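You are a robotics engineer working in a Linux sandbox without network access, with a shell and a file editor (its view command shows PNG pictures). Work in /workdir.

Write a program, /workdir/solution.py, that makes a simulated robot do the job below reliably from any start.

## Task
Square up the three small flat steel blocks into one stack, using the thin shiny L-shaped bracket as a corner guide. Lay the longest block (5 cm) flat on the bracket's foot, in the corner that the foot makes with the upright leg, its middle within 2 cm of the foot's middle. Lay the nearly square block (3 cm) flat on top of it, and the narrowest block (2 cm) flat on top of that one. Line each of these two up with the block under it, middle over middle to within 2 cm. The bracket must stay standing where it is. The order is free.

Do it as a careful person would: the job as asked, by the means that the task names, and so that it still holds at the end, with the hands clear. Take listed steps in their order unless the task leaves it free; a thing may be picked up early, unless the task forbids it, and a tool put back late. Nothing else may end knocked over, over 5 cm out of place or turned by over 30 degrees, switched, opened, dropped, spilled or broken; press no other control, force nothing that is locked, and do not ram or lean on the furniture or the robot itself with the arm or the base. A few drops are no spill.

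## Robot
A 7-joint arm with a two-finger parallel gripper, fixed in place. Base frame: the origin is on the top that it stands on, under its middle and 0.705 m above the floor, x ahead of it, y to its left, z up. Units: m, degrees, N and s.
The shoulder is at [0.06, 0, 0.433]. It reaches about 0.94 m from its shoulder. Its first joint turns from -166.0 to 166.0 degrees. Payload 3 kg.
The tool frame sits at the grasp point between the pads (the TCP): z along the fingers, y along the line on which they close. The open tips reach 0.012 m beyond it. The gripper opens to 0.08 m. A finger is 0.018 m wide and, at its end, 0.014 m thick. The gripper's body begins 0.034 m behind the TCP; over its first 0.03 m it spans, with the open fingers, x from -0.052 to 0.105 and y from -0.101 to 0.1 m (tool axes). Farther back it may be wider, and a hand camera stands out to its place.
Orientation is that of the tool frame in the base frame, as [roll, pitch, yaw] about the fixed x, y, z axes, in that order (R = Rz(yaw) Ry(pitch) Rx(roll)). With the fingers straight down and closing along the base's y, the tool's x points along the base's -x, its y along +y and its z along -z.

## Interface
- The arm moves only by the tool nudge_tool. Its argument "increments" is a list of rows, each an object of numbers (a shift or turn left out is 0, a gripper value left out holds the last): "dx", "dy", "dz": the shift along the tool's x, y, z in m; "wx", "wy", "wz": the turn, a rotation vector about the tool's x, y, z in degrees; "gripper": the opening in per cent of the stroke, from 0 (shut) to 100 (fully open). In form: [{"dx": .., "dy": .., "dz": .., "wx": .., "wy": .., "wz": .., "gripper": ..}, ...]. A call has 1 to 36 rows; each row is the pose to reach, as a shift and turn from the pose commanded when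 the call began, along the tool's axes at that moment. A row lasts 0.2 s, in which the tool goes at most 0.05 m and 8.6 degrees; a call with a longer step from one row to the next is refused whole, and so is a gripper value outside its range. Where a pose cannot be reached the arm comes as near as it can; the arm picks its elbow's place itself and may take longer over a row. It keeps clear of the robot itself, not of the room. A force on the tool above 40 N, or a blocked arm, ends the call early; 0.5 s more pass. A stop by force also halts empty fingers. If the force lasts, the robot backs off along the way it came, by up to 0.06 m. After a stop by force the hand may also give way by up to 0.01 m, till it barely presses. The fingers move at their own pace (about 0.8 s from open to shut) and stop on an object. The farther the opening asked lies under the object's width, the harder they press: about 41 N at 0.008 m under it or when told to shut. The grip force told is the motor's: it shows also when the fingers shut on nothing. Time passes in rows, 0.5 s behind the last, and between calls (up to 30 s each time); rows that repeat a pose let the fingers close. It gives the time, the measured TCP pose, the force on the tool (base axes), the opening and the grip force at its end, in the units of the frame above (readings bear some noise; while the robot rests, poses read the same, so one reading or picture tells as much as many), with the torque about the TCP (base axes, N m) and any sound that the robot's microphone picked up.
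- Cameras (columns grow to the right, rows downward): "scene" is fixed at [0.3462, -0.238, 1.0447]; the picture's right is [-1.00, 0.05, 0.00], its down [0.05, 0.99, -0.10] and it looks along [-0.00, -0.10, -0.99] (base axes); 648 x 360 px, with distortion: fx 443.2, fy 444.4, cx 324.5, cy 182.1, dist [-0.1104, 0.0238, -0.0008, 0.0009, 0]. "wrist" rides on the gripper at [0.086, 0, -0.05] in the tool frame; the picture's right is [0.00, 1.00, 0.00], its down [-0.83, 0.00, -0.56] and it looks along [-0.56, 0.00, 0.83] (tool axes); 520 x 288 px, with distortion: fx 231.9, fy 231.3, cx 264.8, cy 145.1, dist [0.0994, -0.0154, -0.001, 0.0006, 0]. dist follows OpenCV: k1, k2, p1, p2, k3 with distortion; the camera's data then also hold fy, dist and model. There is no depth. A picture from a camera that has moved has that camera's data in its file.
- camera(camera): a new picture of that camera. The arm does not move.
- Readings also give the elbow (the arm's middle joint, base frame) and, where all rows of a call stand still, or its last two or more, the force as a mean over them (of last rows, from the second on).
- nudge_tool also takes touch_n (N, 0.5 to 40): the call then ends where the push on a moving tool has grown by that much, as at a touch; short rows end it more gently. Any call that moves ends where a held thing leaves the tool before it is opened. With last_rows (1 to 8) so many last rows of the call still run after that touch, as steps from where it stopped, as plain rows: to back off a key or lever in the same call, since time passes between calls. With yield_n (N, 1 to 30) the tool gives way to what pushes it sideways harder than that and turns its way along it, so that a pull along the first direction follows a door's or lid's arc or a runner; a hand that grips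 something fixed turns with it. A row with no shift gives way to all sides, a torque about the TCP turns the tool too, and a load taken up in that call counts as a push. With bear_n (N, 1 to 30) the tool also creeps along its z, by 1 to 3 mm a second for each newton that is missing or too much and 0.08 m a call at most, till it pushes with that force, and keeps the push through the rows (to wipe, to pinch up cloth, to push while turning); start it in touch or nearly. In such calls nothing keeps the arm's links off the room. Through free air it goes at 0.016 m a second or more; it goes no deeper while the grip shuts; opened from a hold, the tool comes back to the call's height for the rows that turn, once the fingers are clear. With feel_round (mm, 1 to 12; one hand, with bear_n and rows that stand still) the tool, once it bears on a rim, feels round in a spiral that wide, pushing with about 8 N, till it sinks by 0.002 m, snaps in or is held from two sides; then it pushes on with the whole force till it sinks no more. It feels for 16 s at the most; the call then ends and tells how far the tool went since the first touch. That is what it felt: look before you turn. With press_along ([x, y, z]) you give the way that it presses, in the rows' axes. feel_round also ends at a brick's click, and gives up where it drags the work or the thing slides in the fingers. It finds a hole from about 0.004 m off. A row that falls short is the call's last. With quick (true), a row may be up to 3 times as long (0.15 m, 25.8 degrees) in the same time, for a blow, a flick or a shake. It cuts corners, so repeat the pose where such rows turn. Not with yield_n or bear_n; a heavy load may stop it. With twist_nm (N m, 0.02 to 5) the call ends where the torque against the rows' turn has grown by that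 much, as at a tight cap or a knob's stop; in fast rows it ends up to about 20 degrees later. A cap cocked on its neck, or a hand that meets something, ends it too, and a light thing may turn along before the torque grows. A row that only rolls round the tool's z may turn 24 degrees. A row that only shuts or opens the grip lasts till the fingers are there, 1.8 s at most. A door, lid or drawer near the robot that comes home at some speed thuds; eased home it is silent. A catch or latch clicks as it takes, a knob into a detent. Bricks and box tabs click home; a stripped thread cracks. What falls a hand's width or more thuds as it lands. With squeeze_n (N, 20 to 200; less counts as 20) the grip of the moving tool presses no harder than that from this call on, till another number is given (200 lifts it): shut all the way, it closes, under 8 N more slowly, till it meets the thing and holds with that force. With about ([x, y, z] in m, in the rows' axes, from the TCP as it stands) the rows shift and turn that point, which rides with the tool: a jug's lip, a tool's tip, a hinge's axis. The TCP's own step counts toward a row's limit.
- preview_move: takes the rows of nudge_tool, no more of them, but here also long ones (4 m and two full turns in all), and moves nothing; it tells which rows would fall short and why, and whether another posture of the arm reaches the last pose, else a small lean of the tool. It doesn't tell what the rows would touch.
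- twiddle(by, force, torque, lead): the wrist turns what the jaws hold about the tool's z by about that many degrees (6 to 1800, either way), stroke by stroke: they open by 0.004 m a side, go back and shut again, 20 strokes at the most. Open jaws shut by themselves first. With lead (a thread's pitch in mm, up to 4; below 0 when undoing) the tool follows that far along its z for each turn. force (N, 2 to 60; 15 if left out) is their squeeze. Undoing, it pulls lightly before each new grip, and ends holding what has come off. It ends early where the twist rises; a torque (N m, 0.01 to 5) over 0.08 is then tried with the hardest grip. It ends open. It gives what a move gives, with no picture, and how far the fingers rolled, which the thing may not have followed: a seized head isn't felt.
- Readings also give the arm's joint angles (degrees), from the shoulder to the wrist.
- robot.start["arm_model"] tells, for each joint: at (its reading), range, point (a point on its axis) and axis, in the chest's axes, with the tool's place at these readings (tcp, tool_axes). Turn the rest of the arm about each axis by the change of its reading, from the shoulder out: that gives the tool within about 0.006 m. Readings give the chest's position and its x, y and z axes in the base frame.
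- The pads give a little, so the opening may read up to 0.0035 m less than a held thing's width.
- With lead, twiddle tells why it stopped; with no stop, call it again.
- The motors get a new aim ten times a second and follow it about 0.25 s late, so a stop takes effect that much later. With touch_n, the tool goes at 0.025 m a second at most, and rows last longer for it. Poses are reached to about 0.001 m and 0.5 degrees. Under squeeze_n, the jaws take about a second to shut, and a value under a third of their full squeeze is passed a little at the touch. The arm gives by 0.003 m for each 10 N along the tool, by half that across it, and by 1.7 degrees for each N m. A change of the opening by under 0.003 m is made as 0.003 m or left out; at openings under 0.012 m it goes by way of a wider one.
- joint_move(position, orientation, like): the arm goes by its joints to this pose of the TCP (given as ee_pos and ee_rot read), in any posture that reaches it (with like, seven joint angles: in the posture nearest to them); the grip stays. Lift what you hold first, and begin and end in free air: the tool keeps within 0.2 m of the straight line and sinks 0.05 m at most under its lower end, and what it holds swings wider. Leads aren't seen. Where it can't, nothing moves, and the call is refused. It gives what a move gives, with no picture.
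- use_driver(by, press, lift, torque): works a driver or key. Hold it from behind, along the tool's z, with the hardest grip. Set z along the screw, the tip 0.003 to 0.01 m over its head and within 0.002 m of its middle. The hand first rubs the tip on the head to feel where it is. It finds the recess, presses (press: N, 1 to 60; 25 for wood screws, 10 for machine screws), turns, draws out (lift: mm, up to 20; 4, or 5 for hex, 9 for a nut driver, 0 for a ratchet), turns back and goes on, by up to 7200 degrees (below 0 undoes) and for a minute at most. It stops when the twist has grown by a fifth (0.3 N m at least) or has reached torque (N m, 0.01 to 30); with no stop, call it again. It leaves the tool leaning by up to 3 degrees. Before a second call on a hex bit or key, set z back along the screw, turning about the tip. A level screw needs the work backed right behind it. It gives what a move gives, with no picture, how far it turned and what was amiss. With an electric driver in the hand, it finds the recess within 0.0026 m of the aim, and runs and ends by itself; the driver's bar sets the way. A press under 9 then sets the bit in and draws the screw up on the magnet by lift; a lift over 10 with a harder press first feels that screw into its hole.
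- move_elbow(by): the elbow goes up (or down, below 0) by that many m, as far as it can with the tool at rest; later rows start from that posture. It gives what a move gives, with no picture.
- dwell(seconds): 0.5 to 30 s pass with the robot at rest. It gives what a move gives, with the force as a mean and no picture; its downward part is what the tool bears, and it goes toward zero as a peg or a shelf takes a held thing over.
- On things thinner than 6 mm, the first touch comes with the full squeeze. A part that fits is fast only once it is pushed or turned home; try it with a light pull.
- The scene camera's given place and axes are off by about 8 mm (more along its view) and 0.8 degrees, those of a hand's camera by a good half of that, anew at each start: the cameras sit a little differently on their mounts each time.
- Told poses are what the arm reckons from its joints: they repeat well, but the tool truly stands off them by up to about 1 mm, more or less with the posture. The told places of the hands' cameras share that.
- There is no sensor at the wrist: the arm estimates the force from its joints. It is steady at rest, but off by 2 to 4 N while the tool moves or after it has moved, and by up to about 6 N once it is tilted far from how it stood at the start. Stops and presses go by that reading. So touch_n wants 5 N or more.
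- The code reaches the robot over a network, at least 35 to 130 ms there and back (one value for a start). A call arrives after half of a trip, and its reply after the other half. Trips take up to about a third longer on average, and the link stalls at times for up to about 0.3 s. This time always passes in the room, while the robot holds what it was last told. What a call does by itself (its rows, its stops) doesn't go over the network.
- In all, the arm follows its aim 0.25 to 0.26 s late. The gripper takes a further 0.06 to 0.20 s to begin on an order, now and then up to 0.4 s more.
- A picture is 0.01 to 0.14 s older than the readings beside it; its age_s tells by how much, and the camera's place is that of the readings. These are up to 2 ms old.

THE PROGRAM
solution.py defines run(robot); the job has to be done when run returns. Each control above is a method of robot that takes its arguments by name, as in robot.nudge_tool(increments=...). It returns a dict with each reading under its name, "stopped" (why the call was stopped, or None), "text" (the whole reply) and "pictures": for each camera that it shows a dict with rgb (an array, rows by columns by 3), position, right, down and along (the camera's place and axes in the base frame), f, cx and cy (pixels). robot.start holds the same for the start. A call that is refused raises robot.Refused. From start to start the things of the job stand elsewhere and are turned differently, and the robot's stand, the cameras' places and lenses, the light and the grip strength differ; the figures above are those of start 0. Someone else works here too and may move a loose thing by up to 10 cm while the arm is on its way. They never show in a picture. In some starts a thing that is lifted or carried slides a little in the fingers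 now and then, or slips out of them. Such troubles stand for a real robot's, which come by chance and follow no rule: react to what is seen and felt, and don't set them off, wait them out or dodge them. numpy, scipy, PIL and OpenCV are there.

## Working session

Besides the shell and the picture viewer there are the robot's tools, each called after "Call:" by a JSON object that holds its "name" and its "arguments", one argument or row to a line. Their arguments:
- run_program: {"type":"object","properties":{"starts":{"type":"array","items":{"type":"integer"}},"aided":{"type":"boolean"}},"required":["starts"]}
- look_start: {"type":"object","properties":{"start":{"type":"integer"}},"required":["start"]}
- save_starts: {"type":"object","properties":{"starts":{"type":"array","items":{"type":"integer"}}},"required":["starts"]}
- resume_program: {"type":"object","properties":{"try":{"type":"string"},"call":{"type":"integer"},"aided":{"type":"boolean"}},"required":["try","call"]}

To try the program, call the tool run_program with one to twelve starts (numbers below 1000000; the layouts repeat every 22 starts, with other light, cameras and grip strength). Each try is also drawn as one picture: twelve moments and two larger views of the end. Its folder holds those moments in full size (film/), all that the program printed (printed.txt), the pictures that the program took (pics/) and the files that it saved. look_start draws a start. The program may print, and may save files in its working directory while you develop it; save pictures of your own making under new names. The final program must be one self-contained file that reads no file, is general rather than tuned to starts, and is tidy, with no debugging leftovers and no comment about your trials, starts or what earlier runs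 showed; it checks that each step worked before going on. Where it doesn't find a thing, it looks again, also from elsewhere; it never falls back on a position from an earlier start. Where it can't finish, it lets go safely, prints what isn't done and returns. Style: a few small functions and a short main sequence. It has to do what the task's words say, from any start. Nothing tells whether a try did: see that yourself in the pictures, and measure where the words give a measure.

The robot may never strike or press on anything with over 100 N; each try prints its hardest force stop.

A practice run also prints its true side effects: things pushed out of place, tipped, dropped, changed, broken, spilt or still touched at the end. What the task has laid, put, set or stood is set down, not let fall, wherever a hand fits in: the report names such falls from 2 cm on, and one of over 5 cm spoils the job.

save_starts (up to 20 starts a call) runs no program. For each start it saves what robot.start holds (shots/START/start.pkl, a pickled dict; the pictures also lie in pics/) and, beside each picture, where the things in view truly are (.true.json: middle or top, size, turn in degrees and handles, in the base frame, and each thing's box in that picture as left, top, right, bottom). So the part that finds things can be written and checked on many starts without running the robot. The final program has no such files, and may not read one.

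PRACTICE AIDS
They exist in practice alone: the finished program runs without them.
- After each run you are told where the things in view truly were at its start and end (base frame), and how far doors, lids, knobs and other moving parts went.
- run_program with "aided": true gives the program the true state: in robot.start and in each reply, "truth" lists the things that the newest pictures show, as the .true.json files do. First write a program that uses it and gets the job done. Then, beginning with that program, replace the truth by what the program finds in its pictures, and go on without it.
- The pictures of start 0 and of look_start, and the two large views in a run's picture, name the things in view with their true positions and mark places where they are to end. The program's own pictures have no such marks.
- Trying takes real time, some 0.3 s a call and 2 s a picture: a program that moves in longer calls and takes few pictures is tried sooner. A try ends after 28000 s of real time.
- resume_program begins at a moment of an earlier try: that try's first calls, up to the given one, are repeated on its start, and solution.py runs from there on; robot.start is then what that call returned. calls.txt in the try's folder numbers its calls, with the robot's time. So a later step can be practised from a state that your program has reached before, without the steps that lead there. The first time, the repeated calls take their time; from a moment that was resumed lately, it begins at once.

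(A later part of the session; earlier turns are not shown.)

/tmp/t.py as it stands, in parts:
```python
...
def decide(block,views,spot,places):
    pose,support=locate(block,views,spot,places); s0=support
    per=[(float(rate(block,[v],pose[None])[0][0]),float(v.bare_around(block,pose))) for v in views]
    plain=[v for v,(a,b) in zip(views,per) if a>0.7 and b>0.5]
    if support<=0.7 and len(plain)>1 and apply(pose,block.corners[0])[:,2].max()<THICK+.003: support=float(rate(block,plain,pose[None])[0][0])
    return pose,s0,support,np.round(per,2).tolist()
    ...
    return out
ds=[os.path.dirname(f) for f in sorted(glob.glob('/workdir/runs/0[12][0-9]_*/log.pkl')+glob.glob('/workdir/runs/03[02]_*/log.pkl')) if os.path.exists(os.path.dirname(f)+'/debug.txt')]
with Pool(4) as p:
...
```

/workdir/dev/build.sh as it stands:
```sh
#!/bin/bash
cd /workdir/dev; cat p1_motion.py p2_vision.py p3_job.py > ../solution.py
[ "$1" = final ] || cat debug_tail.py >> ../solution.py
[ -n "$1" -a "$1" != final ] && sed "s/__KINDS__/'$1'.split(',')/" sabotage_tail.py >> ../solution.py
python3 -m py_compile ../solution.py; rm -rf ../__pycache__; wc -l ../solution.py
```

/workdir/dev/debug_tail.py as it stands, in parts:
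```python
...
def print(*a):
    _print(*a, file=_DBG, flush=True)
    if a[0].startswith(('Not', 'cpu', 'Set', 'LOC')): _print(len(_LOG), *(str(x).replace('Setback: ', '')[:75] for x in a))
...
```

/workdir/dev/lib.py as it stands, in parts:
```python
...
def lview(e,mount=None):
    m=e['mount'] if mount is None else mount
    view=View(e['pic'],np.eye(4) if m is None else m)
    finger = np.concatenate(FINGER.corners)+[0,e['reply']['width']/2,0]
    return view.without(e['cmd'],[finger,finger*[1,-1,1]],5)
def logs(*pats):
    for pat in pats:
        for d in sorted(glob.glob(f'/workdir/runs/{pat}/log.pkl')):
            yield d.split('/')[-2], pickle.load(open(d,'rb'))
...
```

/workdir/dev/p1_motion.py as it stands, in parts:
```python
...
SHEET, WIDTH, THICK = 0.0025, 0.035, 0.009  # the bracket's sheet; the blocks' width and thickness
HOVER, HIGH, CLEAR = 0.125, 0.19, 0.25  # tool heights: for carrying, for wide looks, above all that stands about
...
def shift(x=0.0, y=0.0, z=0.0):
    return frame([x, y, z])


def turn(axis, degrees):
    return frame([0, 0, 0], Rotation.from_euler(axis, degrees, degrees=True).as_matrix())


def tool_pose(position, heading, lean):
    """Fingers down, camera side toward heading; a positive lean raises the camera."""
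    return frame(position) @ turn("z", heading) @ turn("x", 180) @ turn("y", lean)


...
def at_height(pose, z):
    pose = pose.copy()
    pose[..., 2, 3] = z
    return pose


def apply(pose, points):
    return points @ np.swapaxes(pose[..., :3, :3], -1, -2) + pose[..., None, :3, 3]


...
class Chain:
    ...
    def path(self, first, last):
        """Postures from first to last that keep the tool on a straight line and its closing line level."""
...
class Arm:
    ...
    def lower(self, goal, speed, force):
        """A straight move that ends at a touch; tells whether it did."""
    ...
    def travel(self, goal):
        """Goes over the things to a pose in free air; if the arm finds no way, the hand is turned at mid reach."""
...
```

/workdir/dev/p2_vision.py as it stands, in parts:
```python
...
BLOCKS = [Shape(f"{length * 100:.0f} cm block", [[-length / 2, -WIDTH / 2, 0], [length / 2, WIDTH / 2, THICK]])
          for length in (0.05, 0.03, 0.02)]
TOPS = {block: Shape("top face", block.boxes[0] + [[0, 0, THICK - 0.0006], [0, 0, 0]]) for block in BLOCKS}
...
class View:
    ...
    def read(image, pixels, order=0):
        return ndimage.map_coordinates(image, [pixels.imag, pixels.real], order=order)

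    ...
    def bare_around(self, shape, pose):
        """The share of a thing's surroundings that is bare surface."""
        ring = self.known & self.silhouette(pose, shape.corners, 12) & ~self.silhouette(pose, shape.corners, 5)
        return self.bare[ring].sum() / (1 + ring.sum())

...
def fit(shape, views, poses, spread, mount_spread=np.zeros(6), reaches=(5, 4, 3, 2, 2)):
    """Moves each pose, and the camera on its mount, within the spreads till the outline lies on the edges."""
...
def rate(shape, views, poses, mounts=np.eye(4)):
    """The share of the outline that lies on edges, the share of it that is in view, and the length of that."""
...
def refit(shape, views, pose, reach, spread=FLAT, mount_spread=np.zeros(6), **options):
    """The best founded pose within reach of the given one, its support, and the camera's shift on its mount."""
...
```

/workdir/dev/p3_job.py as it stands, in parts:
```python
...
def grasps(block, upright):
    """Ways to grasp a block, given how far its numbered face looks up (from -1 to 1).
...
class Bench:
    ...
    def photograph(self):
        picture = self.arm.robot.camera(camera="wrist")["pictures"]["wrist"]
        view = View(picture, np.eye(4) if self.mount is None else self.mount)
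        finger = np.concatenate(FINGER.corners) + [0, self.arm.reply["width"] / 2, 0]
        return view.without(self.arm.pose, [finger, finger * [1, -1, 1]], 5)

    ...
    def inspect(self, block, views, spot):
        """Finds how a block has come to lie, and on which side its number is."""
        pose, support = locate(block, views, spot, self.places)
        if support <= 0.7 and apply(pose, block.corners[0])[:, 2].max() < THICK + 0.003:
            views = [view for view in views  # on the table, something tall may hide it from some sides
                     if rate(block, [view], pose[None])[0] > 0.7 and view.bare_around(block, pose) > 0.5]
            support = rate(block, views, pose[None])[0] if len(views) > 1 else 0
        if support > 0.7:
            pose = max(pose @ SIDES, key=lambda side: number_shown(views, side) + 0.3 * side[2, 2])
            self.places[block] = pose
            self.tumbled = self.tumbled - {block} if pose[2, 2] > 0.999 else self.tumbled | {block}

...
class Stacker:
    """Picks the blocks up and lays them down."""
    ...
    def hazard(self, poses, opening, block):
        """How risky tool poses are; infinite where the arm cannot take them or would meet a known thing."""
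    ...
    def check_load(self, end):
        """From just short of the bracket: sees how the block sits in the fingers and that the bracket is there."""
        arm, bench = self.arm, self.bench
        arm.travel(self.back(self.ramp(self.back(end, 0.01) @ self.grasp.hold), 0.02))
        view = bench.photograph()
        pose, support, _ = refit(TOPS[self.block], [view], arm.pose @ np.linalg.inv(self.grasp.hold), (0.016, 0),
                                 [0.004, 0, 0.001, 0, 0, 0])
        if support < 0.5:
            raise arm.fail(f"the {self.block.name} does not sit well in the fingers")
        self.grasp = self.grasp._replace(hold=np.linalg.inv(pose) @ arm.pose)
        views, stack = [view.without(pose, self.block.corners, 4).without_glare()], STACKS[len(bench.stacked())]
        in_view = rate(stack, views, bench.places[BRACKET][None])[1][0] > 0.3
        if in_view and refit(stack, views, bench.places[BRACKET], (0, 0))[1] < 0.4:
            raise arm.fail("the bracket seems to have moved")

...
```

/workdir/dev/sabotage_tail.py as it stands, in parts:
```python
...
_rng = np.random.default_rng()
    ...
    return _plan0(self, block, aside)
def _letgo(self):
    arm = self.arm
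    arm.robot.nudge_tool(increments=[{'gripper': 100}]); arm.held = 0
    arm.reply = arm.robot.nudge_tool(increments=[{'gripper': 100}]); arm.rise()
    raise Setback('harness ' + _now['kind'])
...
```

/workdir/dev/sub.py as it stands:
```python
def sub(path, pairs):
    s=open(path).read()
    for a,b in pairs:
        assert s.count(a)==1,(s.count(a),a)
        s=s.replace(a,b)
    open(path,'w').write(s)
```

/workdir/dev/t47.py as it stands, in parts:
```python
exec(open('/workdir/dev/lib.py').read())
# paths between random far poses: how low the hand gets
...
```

```bash
cd /workdir/dev; cat > /tmp/t3.py <<'E'
exec(open('/workdir/dev/lib.py').read())
import re,os
from multiprocessing import Pool
def job(d):
    out=[]; L=None; T=open(d+'/debug.txt').read().split('\n')
    for i,l in enumerate(T):
        if l.startswith('PLAN'):
            block=BLOCKS['532'.index(l[5])]; lean=float(re.search(r'lean (\S+)',l)[1]); span=float(re.search(r'span (\S+)',l)[1]); off=[float(x) for x in re.search(r'offset \[(.*)\]',l)[1].split()]
        m=re.match(r'  pic (\d+) .*\[\'check_load',l)
        if m:
            L=L or pickle.load(open(d+'/log.pkl','rb')); e=L[int(m[1])]; v=lview(e)
            w=grasps(block,1.0); k=np.argmin(np.abs(np.degrees(np.arcsin(w.hold[:,2,0]))-lean)+1e3*np.abs(w.span-span)+1e3*np.abs(w.hold[:,:2,3]-off).sum(1))
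            p=e['cmd']@np.linalg.inv(w.hold[k]); xs=np.arange(-.016,.0161,.004)
            ps,_=fit(TOPS[block],[v],p@np.array([shift(x) for x in xs]),[0.004,0,0.001,0,0,0])
            r=rate(TOPS[block],[v],ps)[0]; dx=(np.linalg.inv(p)@ps)[:,0,3]; sc=r-10*np.abs(dx); b=sc.argmax()
            far=np.abs(dx-dx[b])>0.004
            a=np.where(far,sc,-9).argmax()
            out.append((round(sc[b]-sc[a],2),d.split('/')[-1],block.name,lean,round(r[b],2),round(dx[b]*1e3,1),round(r[a],2),round(dx[a]*1e3,1)))
    return out
ds=[os.path.dirname(f) for f in sorted(glob.glob('/workdir/runs/02[2-9]_*/log.pkl')+glob.glob('/workdir/runs/030_*/log.pkl')+glob.glob('/workdir/runs/041_*/log.pkl'))]
with Pool(4) as p: R=sorted(sum(p.map(job,ds),[]))
print(len(R))
for r in R[:22]: print(*r)
E
python3 /tmp/t3.py
```

```text
112
0.03 030_start376 5 cm block -30.0 0.69 -0.9 0.68 3.2
0.04 030_start372 2 cm block 30.0 0.85 4.6 0.92 -15.7
0.05 029_start358 2 cm block -20.0 0.7 0.4 0.69 -3.9
0.05 041_start409 2 cm block 40.0 0.94 -17.8 0.73 1.8
0.06 030_start368 3 cm block 20.0 0.7 -0.0 0.68 4.1
0.08 028_start324 5 cm block -30.0 0.66 2.4 0.6 -4.2
0.16 028_start327 2 cm block 20.0 0.96 4.3 0.92 -16.9
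0.18 025_start240 3 cm block 10.0 0.77 -0.6 0.64 5.4
0.18 030_start362 2 cm block 20.0 0.89 -2.0 0.73 4.3
0.18 041_start409 2 cm block 20.0 0.92 -17.7 0.61 5.4
0.19 025_start228 5 cm block 10.0 0.89 0.7 0.74 5.8
0.2 028_start324 2 cm block 20.0 0.95 0.6 0.92 -17.1
0.2 030_start373 3 cm block 20.0 0.9 -0.9 0.73 3.9
0.21 029_start361 2 cm block 20.0 0.89 -0.7 0.71 3.6
0.21 030_start369 3 cm block 20.0 0.86 -0.6 0.69 3.6
0.25 028_start327 5 cm block 10.0 0.79 -0.9 0.55 3.2
0.25 029_start365 2 cm block 20.0 0.87 -0.1 0.66 4.6
0.28 029_start357 2 cm block 10.0 0.83 -0.6 0.62 7.1
0.28 029_start359 5 cm block 10.0 0.91 -1.2 0.67 5.2
0.28 029_start361 3 cm block 20.0 0.92 -1.8 0.66 3.1
0.28 030_start362 5 cm block 10.0 0.86 -2.7 0.6 4.7
0.29 028_start324 3 cm block 20.0 0.97 2.2 0.73 6.8
```

```bash
cd /workdir/dev; python3 - <<'E'
from sub import sub
sub('p3_job.py', [
('''        view = bench.photograph()
        pose, support, _ = refit(TOPS[self.block], [view], arm.pose @ np.linalg.inv(self.grasp.hold), (0.016, 0),
''', '''        view, slide = bench.photograph(), 0.8 * self.block.boxes[0, 1, 0]
        pose, support, _ = refit(TOPS[self.block], [view], arm.pose @ np.linalg.inv(self.grasp.hold), (slide, 0),
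'''),
])
sub('sabotage_tail.py', [
('''    _letgo(self)
Stacker.plan''', '''    elif kind == 'wall':
        panel = [t for e in _LOG for t in e['truth'] or [] if t['name'] == 'red scanner panel']
        if not panel: return
        p = shift(*panel[0]['centre'][:2]) @ turn('z', panel[0]['yaw'])
        spot = p @ (shift(_rng.uniform(0.07, 0.13), -0.16 - _rng.uniform(0.035, 0.05)) if _rng.random() < .6 else shift(0.12 + _rng.uniform(0.035, 0.05), -_rng.uniform(0.11, 0.16)))
        tools = np.array([tool_pose([*spot[:2, 3], 0.03], h, l) for h in range(0, 360, 15) for l in (0, 20, 35)])
        c = self.hazard(tools, 0.08, block); tool = tools[c.argmin()]; print('Set harness wall', spot[:2, 3].round(3), c.min().round(1))
        arm.travel(at_height(tool, HOVER)); arm.lower(at_height(tool, 0.035), 0.025, 8)
    _letgo(self)
Stacker.plan'''),
])
E
./build.sh wall
```

```text
1174 ../solution.py
```

Call:
{"name": "run_program", "arguments": {
  "starts": [1,5,11,13],
  "aided": true
}}

```text
start 1: the program ran to its end; ended at 915 s after 503 calls; force stops 0; side effects: none; picture: runs/042_start1/film.png
truly, at the start (base frame, m): 50 mm gauge block middle [0.807, 0.007, 0.005], turned 62.0 degrees; angle bracket middle [0.735, -0.007, 0.03], turned 118.0 degrees; 30 mm gauge block middle [0.617, 0.078, 0.005], turned 134.0 degrees; 20 mm gauge block middle [0.467, -0.062, 0.005], turned -125.0 degrees; lens shutter middle [0.376, 0.307, 0.037], slid to 0.0 (shut 0.0, open 0.034); turntable plate middle [0.72, 0.33, 0.037], turned to 0.0 degrees (shut 0.0, open 360.0); scanning turntable middle [0.72, 0.315, 0.015], turned 0.0 degrees; turntable switch middle [0.786, 0.208, 0.039], slid to 0.0 (shut 0.0, open 0.018); red scanner panel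 middle [0.251, 0.32, 0.05], turned 0.0 degrees; battery latch middle [0.206, 0.405, 0.106], turned to 0.0 degrees (shut 0.0, open 90.0); battery pack middle [0.206, 0.425, 0.084], turned 0.0 degrees
truly, at the end (base frame, m): 50 mm gauge block middle [0.736, -0.008, 0.007], turned 118.0 degrees; angle bracket middle [0.735, -0.007, 0.03], turned 118.0 degrees; 30 mm gauge block middle [0.736, -0.008, 0.016], turned -61.0 degrees; 20 mm gauge block middle [0.737, -0.009, 0.025], turned -63.0 degrees; turntable switch middle [0.786, 0.208, 0.039], slid to 0.0 (shut 0.0, open 0.018); primed door hinge half middle [0.91, 0.22, 0.029], turned 20.0 degrees; scanning turntable middle [0.72, 0.315, 0.015], turned 0.0 degrees; turntable plate middle [0.72, 0.33, 0.037], turned to 0.0 degrees (shut 0.0, open 360.0)
truly, parts that move: lens shutter slides from 0 (shut) to 34 (open) mm: 0 at the start, 0 to 0.3 on the way, 0.3 at the end; turntable plate turns from 0 (shut) to 360 (open) degrees: 0 at the start, 0 to 0 on the way, 0 at the end; turntable switch slides from 0 (shut) to 18 (open) mm: 0 at the start, 0 to 0 on the way, 0 at the end; battery latch turns from 0 (shut) to 90 (open) degrees: 0 at the start, 0 to 0 on the way, 0 at the end; scanner scan key slides from 0 (shut) to 2 (open) mm: -0 at the start, -0 to -0 on the way, -0 at the end; scanner power key slides from 0 (shut) to 2 (open) mm: -0 at the start, -0 to -0 on the way, -0 at the end
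9 a block slipped out of the fingers
13 LOCATE 5 cm block [0.8123 0.0080 0.0000] yaw 67.8 tilt 0 support 0.92
13 LOCATED up 1.00 [1.63, 0.0]
16 a block slipped out of the fingers
24 LOCATE 5 cm block [0.8128 0.0076 0.0000] yaw 68.1 tilt 0 support 0.88
24 LOCATED up 1.00 [1.74, 0.0]
26 the 5 cm block is not where it was
29 Set harness wall [0.412 0.209] 1.1
29 harness wall
37 LOCATE 5 cm block [0.4515 0.1827 0.0000] yaw 74.0 tilt 0 support 0.93
37 LOCATED up -1.00 [0.0, -1.22]
47 LOCATE 5 cm block [0.4800 0.0393 0.0168] yaw -29.8 tilt 90 support 0.89
47 LOCATED up 0.01 [0.39, -0.25]
57 LOCATE 5 cm block [0.5200 -0.0001 0.0000] yaw 60.0 tilt 0 support 0.93
57 LOCATED up 1.00 [1.67, 0.0]
67 Set harness wall [0.412 0.204] 2.7
67 harness wall
75 LOCATE 3 cm block [0.4059 0.2064 -0.0009] yaw -12.5 tilt 3 support 0.74
75 LOCATED up 1.00 [0.89, 0.0]
85 Set harness wall [0.351 0.111] 0.7
85 harness wall
93 LOCATE 2 cm block [0.3545 0.1086 0.0000] yaw -44.5 tilt 0 support 0.89
93 LOCATED up -1.00 [0.0, -1.59]
103 LOCATE 2 cm block [0.4806 0.0395 0.0000] yaw -60.0 tilt 0 support 0.90
103 LOCATED up -1.00 [0.0, -1.54]
105 a block slipped out of the fingers
113 LOCATE 2 cm block [0.5072 0.0434 0.0000] yaw -60.1 tilt 0 support 0.90
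113 LOCATED up -1.00 [0.0, -1.48]
115 a block slipped out of the fingers
123 LOCATE 2 cm block [0.4237 -0.0016 0.0000] yaw -21.1 tilt 0 support 0.86
123 LOCATED up 1.00 [1.61, 0.0]
125 a block slipped out of the fingers
133 LOCATE 2 cm block [0.4508 0.0048 0.0000] yaw 6.7 tilt 0 support 0.93
133 LOCATED up 1.00 [1.67, 0.0]
140 cpu 70.966737416

start 5: the program ran to its end; ended at 729 s after 410 calls; force stops 0; side effects: none; picture: runs/042_start5/film.png
truly, at the start (base frame, m): 50 mm gauge block middle [0.777, -0.116, 0.005], turned -164.0 degrees; angle bracket middle [0.771, 0.111, 0.03], turned 110.0 degrees; 30 mm gauge block middle [0.655, 0.109, 0.005], turned 72.0 degrees; 20 mm gauge block middle [0.415, -0.057, 0.005], turned 8.0 degrees; scanner power key middle [0.261, 0.198, 0.07], slid to -0.0 (shut 0.0, open 0.002)
truly, at the end (base frame, m): 50 mm gauge block middle [0.772, 0.109, 0.007], turned 110.0 degrees; angle bracket middle [0.771, 0.111, 0.03], turned 110.0 degrees; 30 mm gauge block middle [0.772, 0.108, 0.016], turned -70.0 degrees; 20 mm gauge block middle [0.772, 0.108, 0.025], turned 110.0 degrees; turntable switch middle [0.836, 0.208, 0.039], slid to 0.0 (shut 0.0, open 0.018); turntable plate middle [0.77, 0.33, 0.037], turned to 0.0 degrees (shut 0.0, open 360.0); scanning turntable middle [0.77, 0.315, 0.015], turned 0.0 degrees; primed door hinge half middle [0.96, 0.22, 0.029], turned 20.0 degrees; cast bearing flange middle [0.97, 0.36, 0.025], turned 0.0 degrees; lens shutter middle [0.426, 0.307, 0.037], slid to 0.0 (shut 0.0, open 0.034); microfibre cloth middle [1.177, 0.248, 0.003], its own corners [[1.077, 0.145, 0.003], [1.274, 0.146, 0.003], [1.274, 0.344, 0.003], [1.077, 0.343, 0.004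]], 100% lying open
truly, parts that move: scanner power key slides from 0 (shut) to 2 (open) mm: -0 at the start, -0 to -0 on the way, -0 at the end; lens shutter slides from 0 (shut) to 34 (open) mm: 0 at the start, 0 to 0 on the way, 0 at the end; turntable switch slides from 0 (shut) to 18 (open) mm: 0 at the start, 0 to 0 on the way, 0 at the end; turntable plate turns from 0 (shut) to 360 (open) degrees: 0 at the start, 0 to 0 on the way, 0 at the end; scanner scan key slides from 0 (shut) to 2 (open) mm: -0 at the start, -0 to -0 on the way, -0 at the end; battery latch turns from 0 (shut) to 90 (open) degrees: 0 at the start, 0 to 0 on the way, 0 at the end
10 the 5 cm block is not where it was
13 Set harness wall [0.463 0.19 ] 2.7
13 harness wall
21 LOCATE 5 cm block [0.4600 0.1912 0.0001] yaw -43.1 tilt 5 support 0.75
21 LOCATED up 1.00 [0.99, 0.0]
23 the 5 cm block is not where it was
27 LOCATE 5 cm block [0.4601 0.1913 0.0000] yaw -42.5 tilt 0 support 0.70
27 LOCATED up 1.00 [1.64, 0.0]
44 Set harness wall [0.425 0.118] 0.0
44 harness wall
52 LOCATE 3 cm block [0.4141 0.1348 -0.0019] yaw -60.7 tilt 1 support 0.69
52 LOCATED up 1.00 [0.79, 0.0]
54 the 3 cm block is not where it was
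58 the 3 cm block is not where it was
62 the 3 cm block is not where it was
81 Set harness wall [0.467 0.203] 0.2
81 harness wall
89 LOCATE 2 cm block [0.4506 0.2021 0.0000] yaw 2.4 tilt 0 support 0.67
89 LOCATED up 1.00 [0.79, 0.0]
91 the 2 cm block is not where it was
107 cpu 54.042322381

start 11: the program ran to its end; ended at 421 s after 242 calls; force stops 0; side effects: none; picture: runs/042_start11/film.png
truly, at the start (base frame, m): 50 mm gauge block middle [0.758, 0.08, 0.005], turned -89.0 degrees; angle bracket middle [0.405, -0.051, 0.03], turned -92.0 degrees; 30 mm gauge block middle [0.29, -0.06, 0.005], turned 45.0 degrees; 20 mm gauge block middle [0.361, 0.092, 0.005], turned 87.0 degrees; lens shutter middle [0.376, 0.307, 0.037], slid to 0.0 (shut 0.0, open 0.034); scanner power key middle [0.211, 0.198, 0.07], slid to -0.0 (shut 0.0, open 0.002); scanner scan key middle [0.211, 0.238, 0.07], slid to -0.0 (shut 0.0, open 0.002); red scanner panel middle [0.251, 0.32, 0.05], turned 0.0 degrees; battery pack middle [0.206, 0.425, 0.084], turned 0.0 degrees; turntable plate middle [0.72, 0.33, 0.037], turned to 0.0 degrees (shut 0.0, open 360.0); scanning turntable middle [0.72, 0.315, 0.015], turned 0.0 degrees; turntable switch middle [0.786, 0.208, 0.039], slid to 0.0 (shut 0.0, open 0.018)
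truly, at the end (base frame, m): 50 mm gauge block middle [0.403, -0.048, 0.007], turned -93.0 degrees; angle bracket middle [0.405, -0.051, 0.03], turned -93.0 degrees; 30 mm gauge block middle [0.403, -0.049, 0.016], turned -93.0 degrees; 20 mm gauge block middle [0.403, -0.051, 0.025], turned 87.0 degrees; scanner power key middle [0.211, 0.198, 0.07], slid to -0.0 (shut 0.0, open 0.002); scanner scan key middle [0.211, 0.238, 0.07], slid to -0.0 (shut 0.0, open 0.002); lens shutter middle [0.376, 0.307, 0.037], slid to 0.0 (shut 0.0, open 0.034); red scanner panel middle [0.251, 0.32, 0.05], turned 0.0 degrees
truly, parts that move: lens shutter slides from 0 (shut) to 34 (open) mm: 0 at the start, 0 to 0 on the way, 0 at the end; scanner power key slides from 0 (shut) to 2 (open) mm: -0 at the start, -0 to -0 on the way, -0 at the end; scanner scan key slides from 0 (shut) to 2 (open) mm: -0 at the start, -0 to -0 on the way, -0 at the end; turntable plate turns from 0 (shut) to 360 (open) degrees: 0 at the start, 0 to 0 on the way, 0 at the end; turntable switch slides from 0 (shut) to 18 (open) mm: 0 at the start, 0 to 0 on the way, 0 at the end; battery latch turns from 0 (shut) to 90 (open) degrees: 0 at the start, 0 to 0 on the way, 0 at the end
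9 Set harness wall [0.335 0.117] 4.3
9 harness wall
17 LOCATE 5 cm block [0.3304 0.1275 0.0000] yaw -75.2 tilt 0 support 0.70
17 LOCATED up 1.00 [0.87, 0.0]
27 Set harness wall [0.416 0.191] 0.4
27 harness wall
35 LOCATE 3 cm block [0.4122 0.1913 0.0000] yaw -1.3 tilt 0 support 0.78
35 LOCATED up 1.00 [0.85, 0.0]
45 Set harness wall [0.329 0.118] 0.8
45 harness wall
53 LOCATE 2 cm block [0.3274 0.1193 -0.0002] yaw -77.2 tilt 11 support 0.66
53 LOCATED up 0.98 [1.19, 0.0]
60 cpu 30.660125015000002

start 13: the program ran to its end; ended at 529 s after 306 calls; force stops 0; side effects: gauge block tipped; picture: runs/042_start13/film.png
truly, at the start (base frame, m): 50 mm gauge block middle [0.879, 0.083, 0.005], turned 32.0 degrees; angle bracket middle [0.769, 0.047, 0.03], turned -147.0 degrees; 30 mm gauge block middle [0.421, 0.105, 0.005], turned 87.0 degrees; 20 mm gauge block middle [0.572, 0.078, 0.005], turned -126.0 degrees; battery latch middle [0.406, 0.405, 0.106], turned to 0.0 degrees (shut 0.0, open 90.0); battery pack middle [0.406, 0.425, 0.084], turned 0.0 degrees; scanner scan key middle [0.411, 0.238, 0.07], slid to -0.0 (shut 0.0, open 0.002); red scanner panel middle [0.451, 0.32, 0.05], turned 0.0 degrees; scanner power key middle [0.411, 0.198, 0.07], slid to -0.0 (shut 0.0, open 0.002); battery pack middle [0.352, 0.65, 0.047], turned 0.0 degrees; lens shutter middle [0.576, 0.307, 0.037], slid to 0.0 (shut 0.0, open 0.034); battery charger middle [0.37, 0.65, 0.02], turned 0.0 degrees
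truly, at the end (base frame, m): 50 mm gauge block middle [0.768, 0.046, 0.007], turned 32.0 degrees; angle bracket middle [0.769, 0.047, 0.03], turned -147.0 degrees; 30 mm gauge block middle [0.773, 0.049, 0.016], turned 33.0 degrees; 20 mm gauge block middle [0.538, 0.13, 0.01], turned 31.0 degrees
truly, parts that move: battery latch turns from 0 (shut) to 90 (open) degrees: 0 at the start, 0 to 0 on the way, 0 at the end; scanner scan key slides from 0 (shut) to 2 (open) mm: -0 at the start, -0 to -0 on the way, -0 at the end; scanner power key slides from 0 (shut) to 2 (open) mm: -0 at the start, -0 to -0 on the way, -0 at the end; lens shutter slides from 0 (shut) to 34 (open) mm: 0 at the start, 0 to 0 on the way, 0 at the end; turntable plate turns from 0 (shut) to 360 (open) degrees: 0 at the start, 0 to 0 on the way, 0 at the end; turntable switch slides from 0 (shut) to 18 (open) mm: 0 at the start, 0 to 0 on the way, 0 at the end; matting spray trigger turns from 0 (shut) to 20 (open) degrees: -0 at the start, -0 to -0 on the way, -0 at the end
10 the 5 cm block is not where it was
13 Set harness wall [0.617 0.202] 1.4
13 harness wall
21 LOCATE 5 cm block [0.6106 0.2037 0.0000] yaw -15.3 tilt 0 support 0.73
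21 LOCATED up 1.00 [1.48, 0.0]
31 Set harness wall [0.555 0.124] 0.2
31 harness wall
39 LOCATE 3 cm block [0.5544 0.1367 0.0000] yaw 89.5 tilt 0 support 0.59
39 LOCATED up 1.00 [0.84, 0.0]
49 Set harness wall [0.541 0.116] 0.2
49 harness wall
57 LOCATE 2 cm block [0.5363 0.1335 0.0092] yaw -56.9 tilt 88 support 0.70
62 LOCATE 2 cm block [0.4008 0.5978 0.0225] yaw -89.8 tilt 8 support 0.60
66 LOCATE 2 cm block [0.4008 0.5979 0.0224] yaw -88.5 tilt 6 support 0.58
83 Not done: the 2 cm block is not on the stack.
83 cpu 37.319508936
```

```bash
cd /workdir/dev; python3 - <<'E'
s=open('/tmp/t.py').read()
s=s.replace("if a>0.7 and b>0.5]","if b>(0.5 if a>0.7 else 0.8)]").replace("apply(pose,block.corners[0])[:,2].max()<THICK+.003","apply(pose,block.corners[0])[:,2].min()<.002").replace("03[02]_*/log.pkl')","03[02]_*/log.pkl')+glob.glob('/workdir/runs/04[12]_*/log.pkl')").replace("<=0.72","<=0.76")
open('/tmp/t.py','w').write(s)
E
python3 /tmp/t.py 2>&1 | cut -c1-150
```

```text
014_start41 [44, 45, 46, 47] 2 cm block 0.33->0.33 err 430 [[0.3, 0.9], [0.46, 0.89], [0.31, 0.72], [0.26, 1.0]]
018_start46 [25, 26, 27, 28] 5 cm block 0.50->0.50 err 524 [[0.28, 0.96], [0.73, 0.85], [0.74, 0.83], [0.3, 0.89]]
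018_start46 [29, 30, 31, 32] 5 cm block 0.46->0.46 err 690 [[0.6, 0.79], [0.42, 0.6], [0.4, 0.47], [0.39, 0.65]]
018_start49 [42, 43, 44, 45] 5 cm block 0.65->0.65 err 6 [[0.54, 0.9], [0.82, 0.68], [0.6, 0.71], [0.82, 0.77]]
018_start49 [46, 47, 48, 49] 3 cm block 0.54->0.54 err 97 [[0.55, 0.33], [0.61, 0.15], [0.53, 0.1], [0.47, 0.29]]
018_start49 [61, 62, 63, 64] 3 cm block 0.54->0.55 err 11 [[0.52, 0.86], [0.49, 0.91], [0.48, 0.64], [0.83, 0.99]]
018_start49 [70, 71, 72, 73] 3 cm block 0.34->0.34 err nan [[0.45, 0.31], [0.46, 0.31], [0.01, 0.0], [0.38, 0.32]]
019_start53 [82, 83, 84, 85] 2 cm block 0.60->0.60 err 137 [[0.8, 0.98], [0.45, 0.41], [0.75, 0.65], [0.51, 0.12]]
019_start53 [86, 87, 88, 89] 2 cm block 0.53->0.53 err 141 [[0.38, 0.64], [0.96, 0.49], [0.53, 0.55], [0.12, 0.97]]
019_start54 [50, 51, 52, 53] 2 cm block 0.76->0.76 err 1 [[0.89, 0.98], [0.8, 0.38], [0.87, 0.63], [0.52, 0.36]]
019_start55 [37, 38, 39, 40] 2 cm block 0.57->0.57 err 750 [[0.78, 0.99], [0.4, 0.46], [0.81, 0.69], [0.43, 0.38]]
019_start55 [41, 42, 43, 44] 2 cm block 0.58->0.58 err 749 [[0.6, 0.67], [0.67, 0.68], [0.38, 0.49], [0.83, 1.0]]
019_start55 [54, 55, 56, 57] 2 cm block 0.45->0.45 err 893 [[0.44, 0.54], [0.54, 0.49], [0.33, 0.72], [0.49, 0.42]]
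025_start245 [32, 33, 34, 35] 3 cm block 0.75->0.75 err 1 [[0.82, 1.0], [0.81, 1.0], [0.87, 1.0], [0.51, 1.0]]
026_start206 [97, 98, 99, 100] 3 cm block 0.87->0.87 err 2 [[0.91, 0.94], [0.84, 1.0], [0.81, 0.73], [0.84, 0.87]]
029_start358 [40, 41, 42, 43] 2 cm block 0.83->0.83 err 1 [[0.93, 1.0], [0.43, 1.0], [0.61, 1.0], [0.86, 1.0]]
029_start358 [43, 44, 45, 46] 2 cm block 0.80->0.80 err 1 [[0.88, 1.0], [0.79, 1.0], [0.7, 0.99], [0.7, 1.0]]
032_start409 [21, 22, 23] 5 cm block 0.41->0.41 err 183 [[0.48, 0.3], [0.43, 0.32], [0.31, 0.89]]
041_start409 [11, 12, 13, 14] 3 cm block 0.41->0.41 err 112 [[0.66, 0.51], [0.32, 0.43], [0.16, 0.15], [0.53, 0.59]]
041_start409 [36, 37, 38, 39] 3 cm block 0.72->0.72 err 2 [[0.72, 0.44], [0.79, 0.52], [0.67, 0.22], [0.73, 0.48]]
041_start409 [73, 74, 75, 76] 2 cm block 0.40->0.40 err 7 [[0.46, 0.66], [0.31, 0.38], [0.59, 0.41], [0.22, 0.68]]
041_start409 [77, 78, 79, 80] 3 cm block 0.69->0.69 err 2 [[0.69, 0.36], [0.57, 0.45], [0.78, 0.16], [0.0, 0.43]]
041_start409 [81, 82, 83, 84] 2 cm block 0.51->0.51 err 22 [[0.73, 0.48], [0.48, 0.29], [0.38, 0.37], [0.53, 0.33]]
041_start409 [85, 86, 87, 88] 2 cm block 0.48->0.48 err 23 [[0.63, 0.39], [0.37, 0.24], [0.6, 0.25], [0.33, 0.4]]
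041_start409 [93, 94, 95, 96] 3 cm block 0.49->0.49 err nan [[0.68, 0.11], [0.22, 0.03], [0.48, 0.16], [0.59, 0.24]]
041_start409 [97, 98, 99, 100] 2 cm block 0.51->0.51 err nan [[0.35, 0.66], [0.64, 0.31], [0.47, 0.58], [0.6, 0.87]]
041_start409 [109, 110, 111, 112] 3 cm block 0.34->0.34 err 201 [[0.24, 0.48], [0.64, 0.76], [0.23, 1.0], [0.24, 0.74]]
042_start1 [71, 72, 73, 74] 3 cm block 0.74->0.74 err 2 [[0.92, 0.68], [0.83, 0.65], [0.34, 0.43], [0.86, 0.54]]
042_start11 [13, 14, 15, 16] 5 cm block 0.70->0.76 err 2 [[0.71, 0.58], [0.81, 0.53], [0.87, 0.47], [0.31, 0.22]]
042_start11 [49, 50, 51, 52] 2 cm block 0.66->0.71 err 2 [[0.78, 1.0], [0.48, 0.98], [0.9, 0.98], [0.47, 0.46]]
042_start13 [17, 18, 19, 20] 5 cm block 0.73->0.73 err 1 [[0.74, 0.6], [0.48, 0.49], [0.84, 0.74], [0.87, 0.72]]
042_start13 [35, 36, 37, 38] 3 cm block 0.59->0.77 err 1 [[0.03, 0.24], [0.77, 0.67], [0.69, 0.62], [0.78, 0.67]]
042_start13 [53, 54, 55, 56] 2 cm block 0.70->0.78 err 1 [[0.47, 0.43], [0.72, 0.73], [0.81, 0.58], [0.79, 0.87]]
042_start13 [58, 59, 60, 61] 2 cm block 0.60->0.60 err nan [[0.61, 0.63], [0.58, 0.56], [0.67, 0.27], [0.55, 0.49]]
042_start13 [62, 63, 64, 65] 2 cm block 0.58->0.58 err nan [[0.58, 0.5], [0.48, 0.55], [0.55, 0.56], [0.71, 0.27]]
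042_start5 [17, 18, 19, 20] 5 cm block 0.75->0.75 err 1 [[0.86, 0.71], [0.89, 0.77], [0.41, 0.51], [0.85, 0.79]]
042_start5 [23, 24, 25, 26] 5 cm block 0.70->0.70 err 1 [[0.26, 0.44], [0.82, 0.73], [0.87, 0.72], [0.83, 0.79]]
042_start5 [48, 49, 50, 51] 3 cm block 0.69->0.90 err 2 [[0.89, 0.82], [0.13, 0.3], [0.88, 0.83], [0.93, 0.71]]
042_start5 [85, 86, 87, 88] 2 cm block 0.67->0.83 err 1 [[0.9, 0.63], [0.81, 0.85], [0.13, 0.28], [0.78, 0.71]]
(100, 101, 102, 103) [406.73 137.92  -1.13] 0.9975823467599788 (np.float64(0.6116108453531942), 0.8568487611274871, [[0.42, 0.45], [0.33, 0.61], [0.83
(113, 114, 115, 116) [406.47 138.23  -1.6 ] 0.9997511249659963 (np.float64(0.6113447261028839), 0.818509906998091, [[0.81, 0.7], [0.3, 0.35], [0.5, 0.
(104, 105, 106) [-76.98 420.44   1.58] 0.9924916840508988 (np.float64(0.5374487647651232), np.float64(0.5374487647651232), [[0.6, 0.0], [0.36, 0.0], [
(96, 97, 98, 99) [447.9   39.4    9.29] 0.01796526076523535 (np.float64(0.33487834872537886), 0.3934524850377817, [[0.33, 1.0], [0.69, 1.0], [0.18, 0.
```

```bash
cd /workdir/dev; python3 - <<'E'
from sub import sub
sub('p3_job.py', [
('''        if support <= 0.7 and apply(pose, block.corners[0])[:, 2].max() < THICK + 0.003:
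            views = [view for view in views  # on the table, something tall may hide it from some sides
                     if rate(block, [view], pose[None])[0] > 0.7 and view.bare_around(block, pose) > 0.5]
''', '''        if support <= 0.7 and apply(pose, block.corners[0])[:, 2].min() < 0.002:
            views = [view for view in views  # leaves out the sides from which something tall may hide it
                     if view.bare_around(block, pose) > (0.5 if rate(block, [view], pose[None])[0] > 0.7 else 0.8)]
'''),
])
E
./build.sh; awk 'length>120' p1_motion.py p2_vision.py p3_job.py
```

```text
1094 ../solution.py
```

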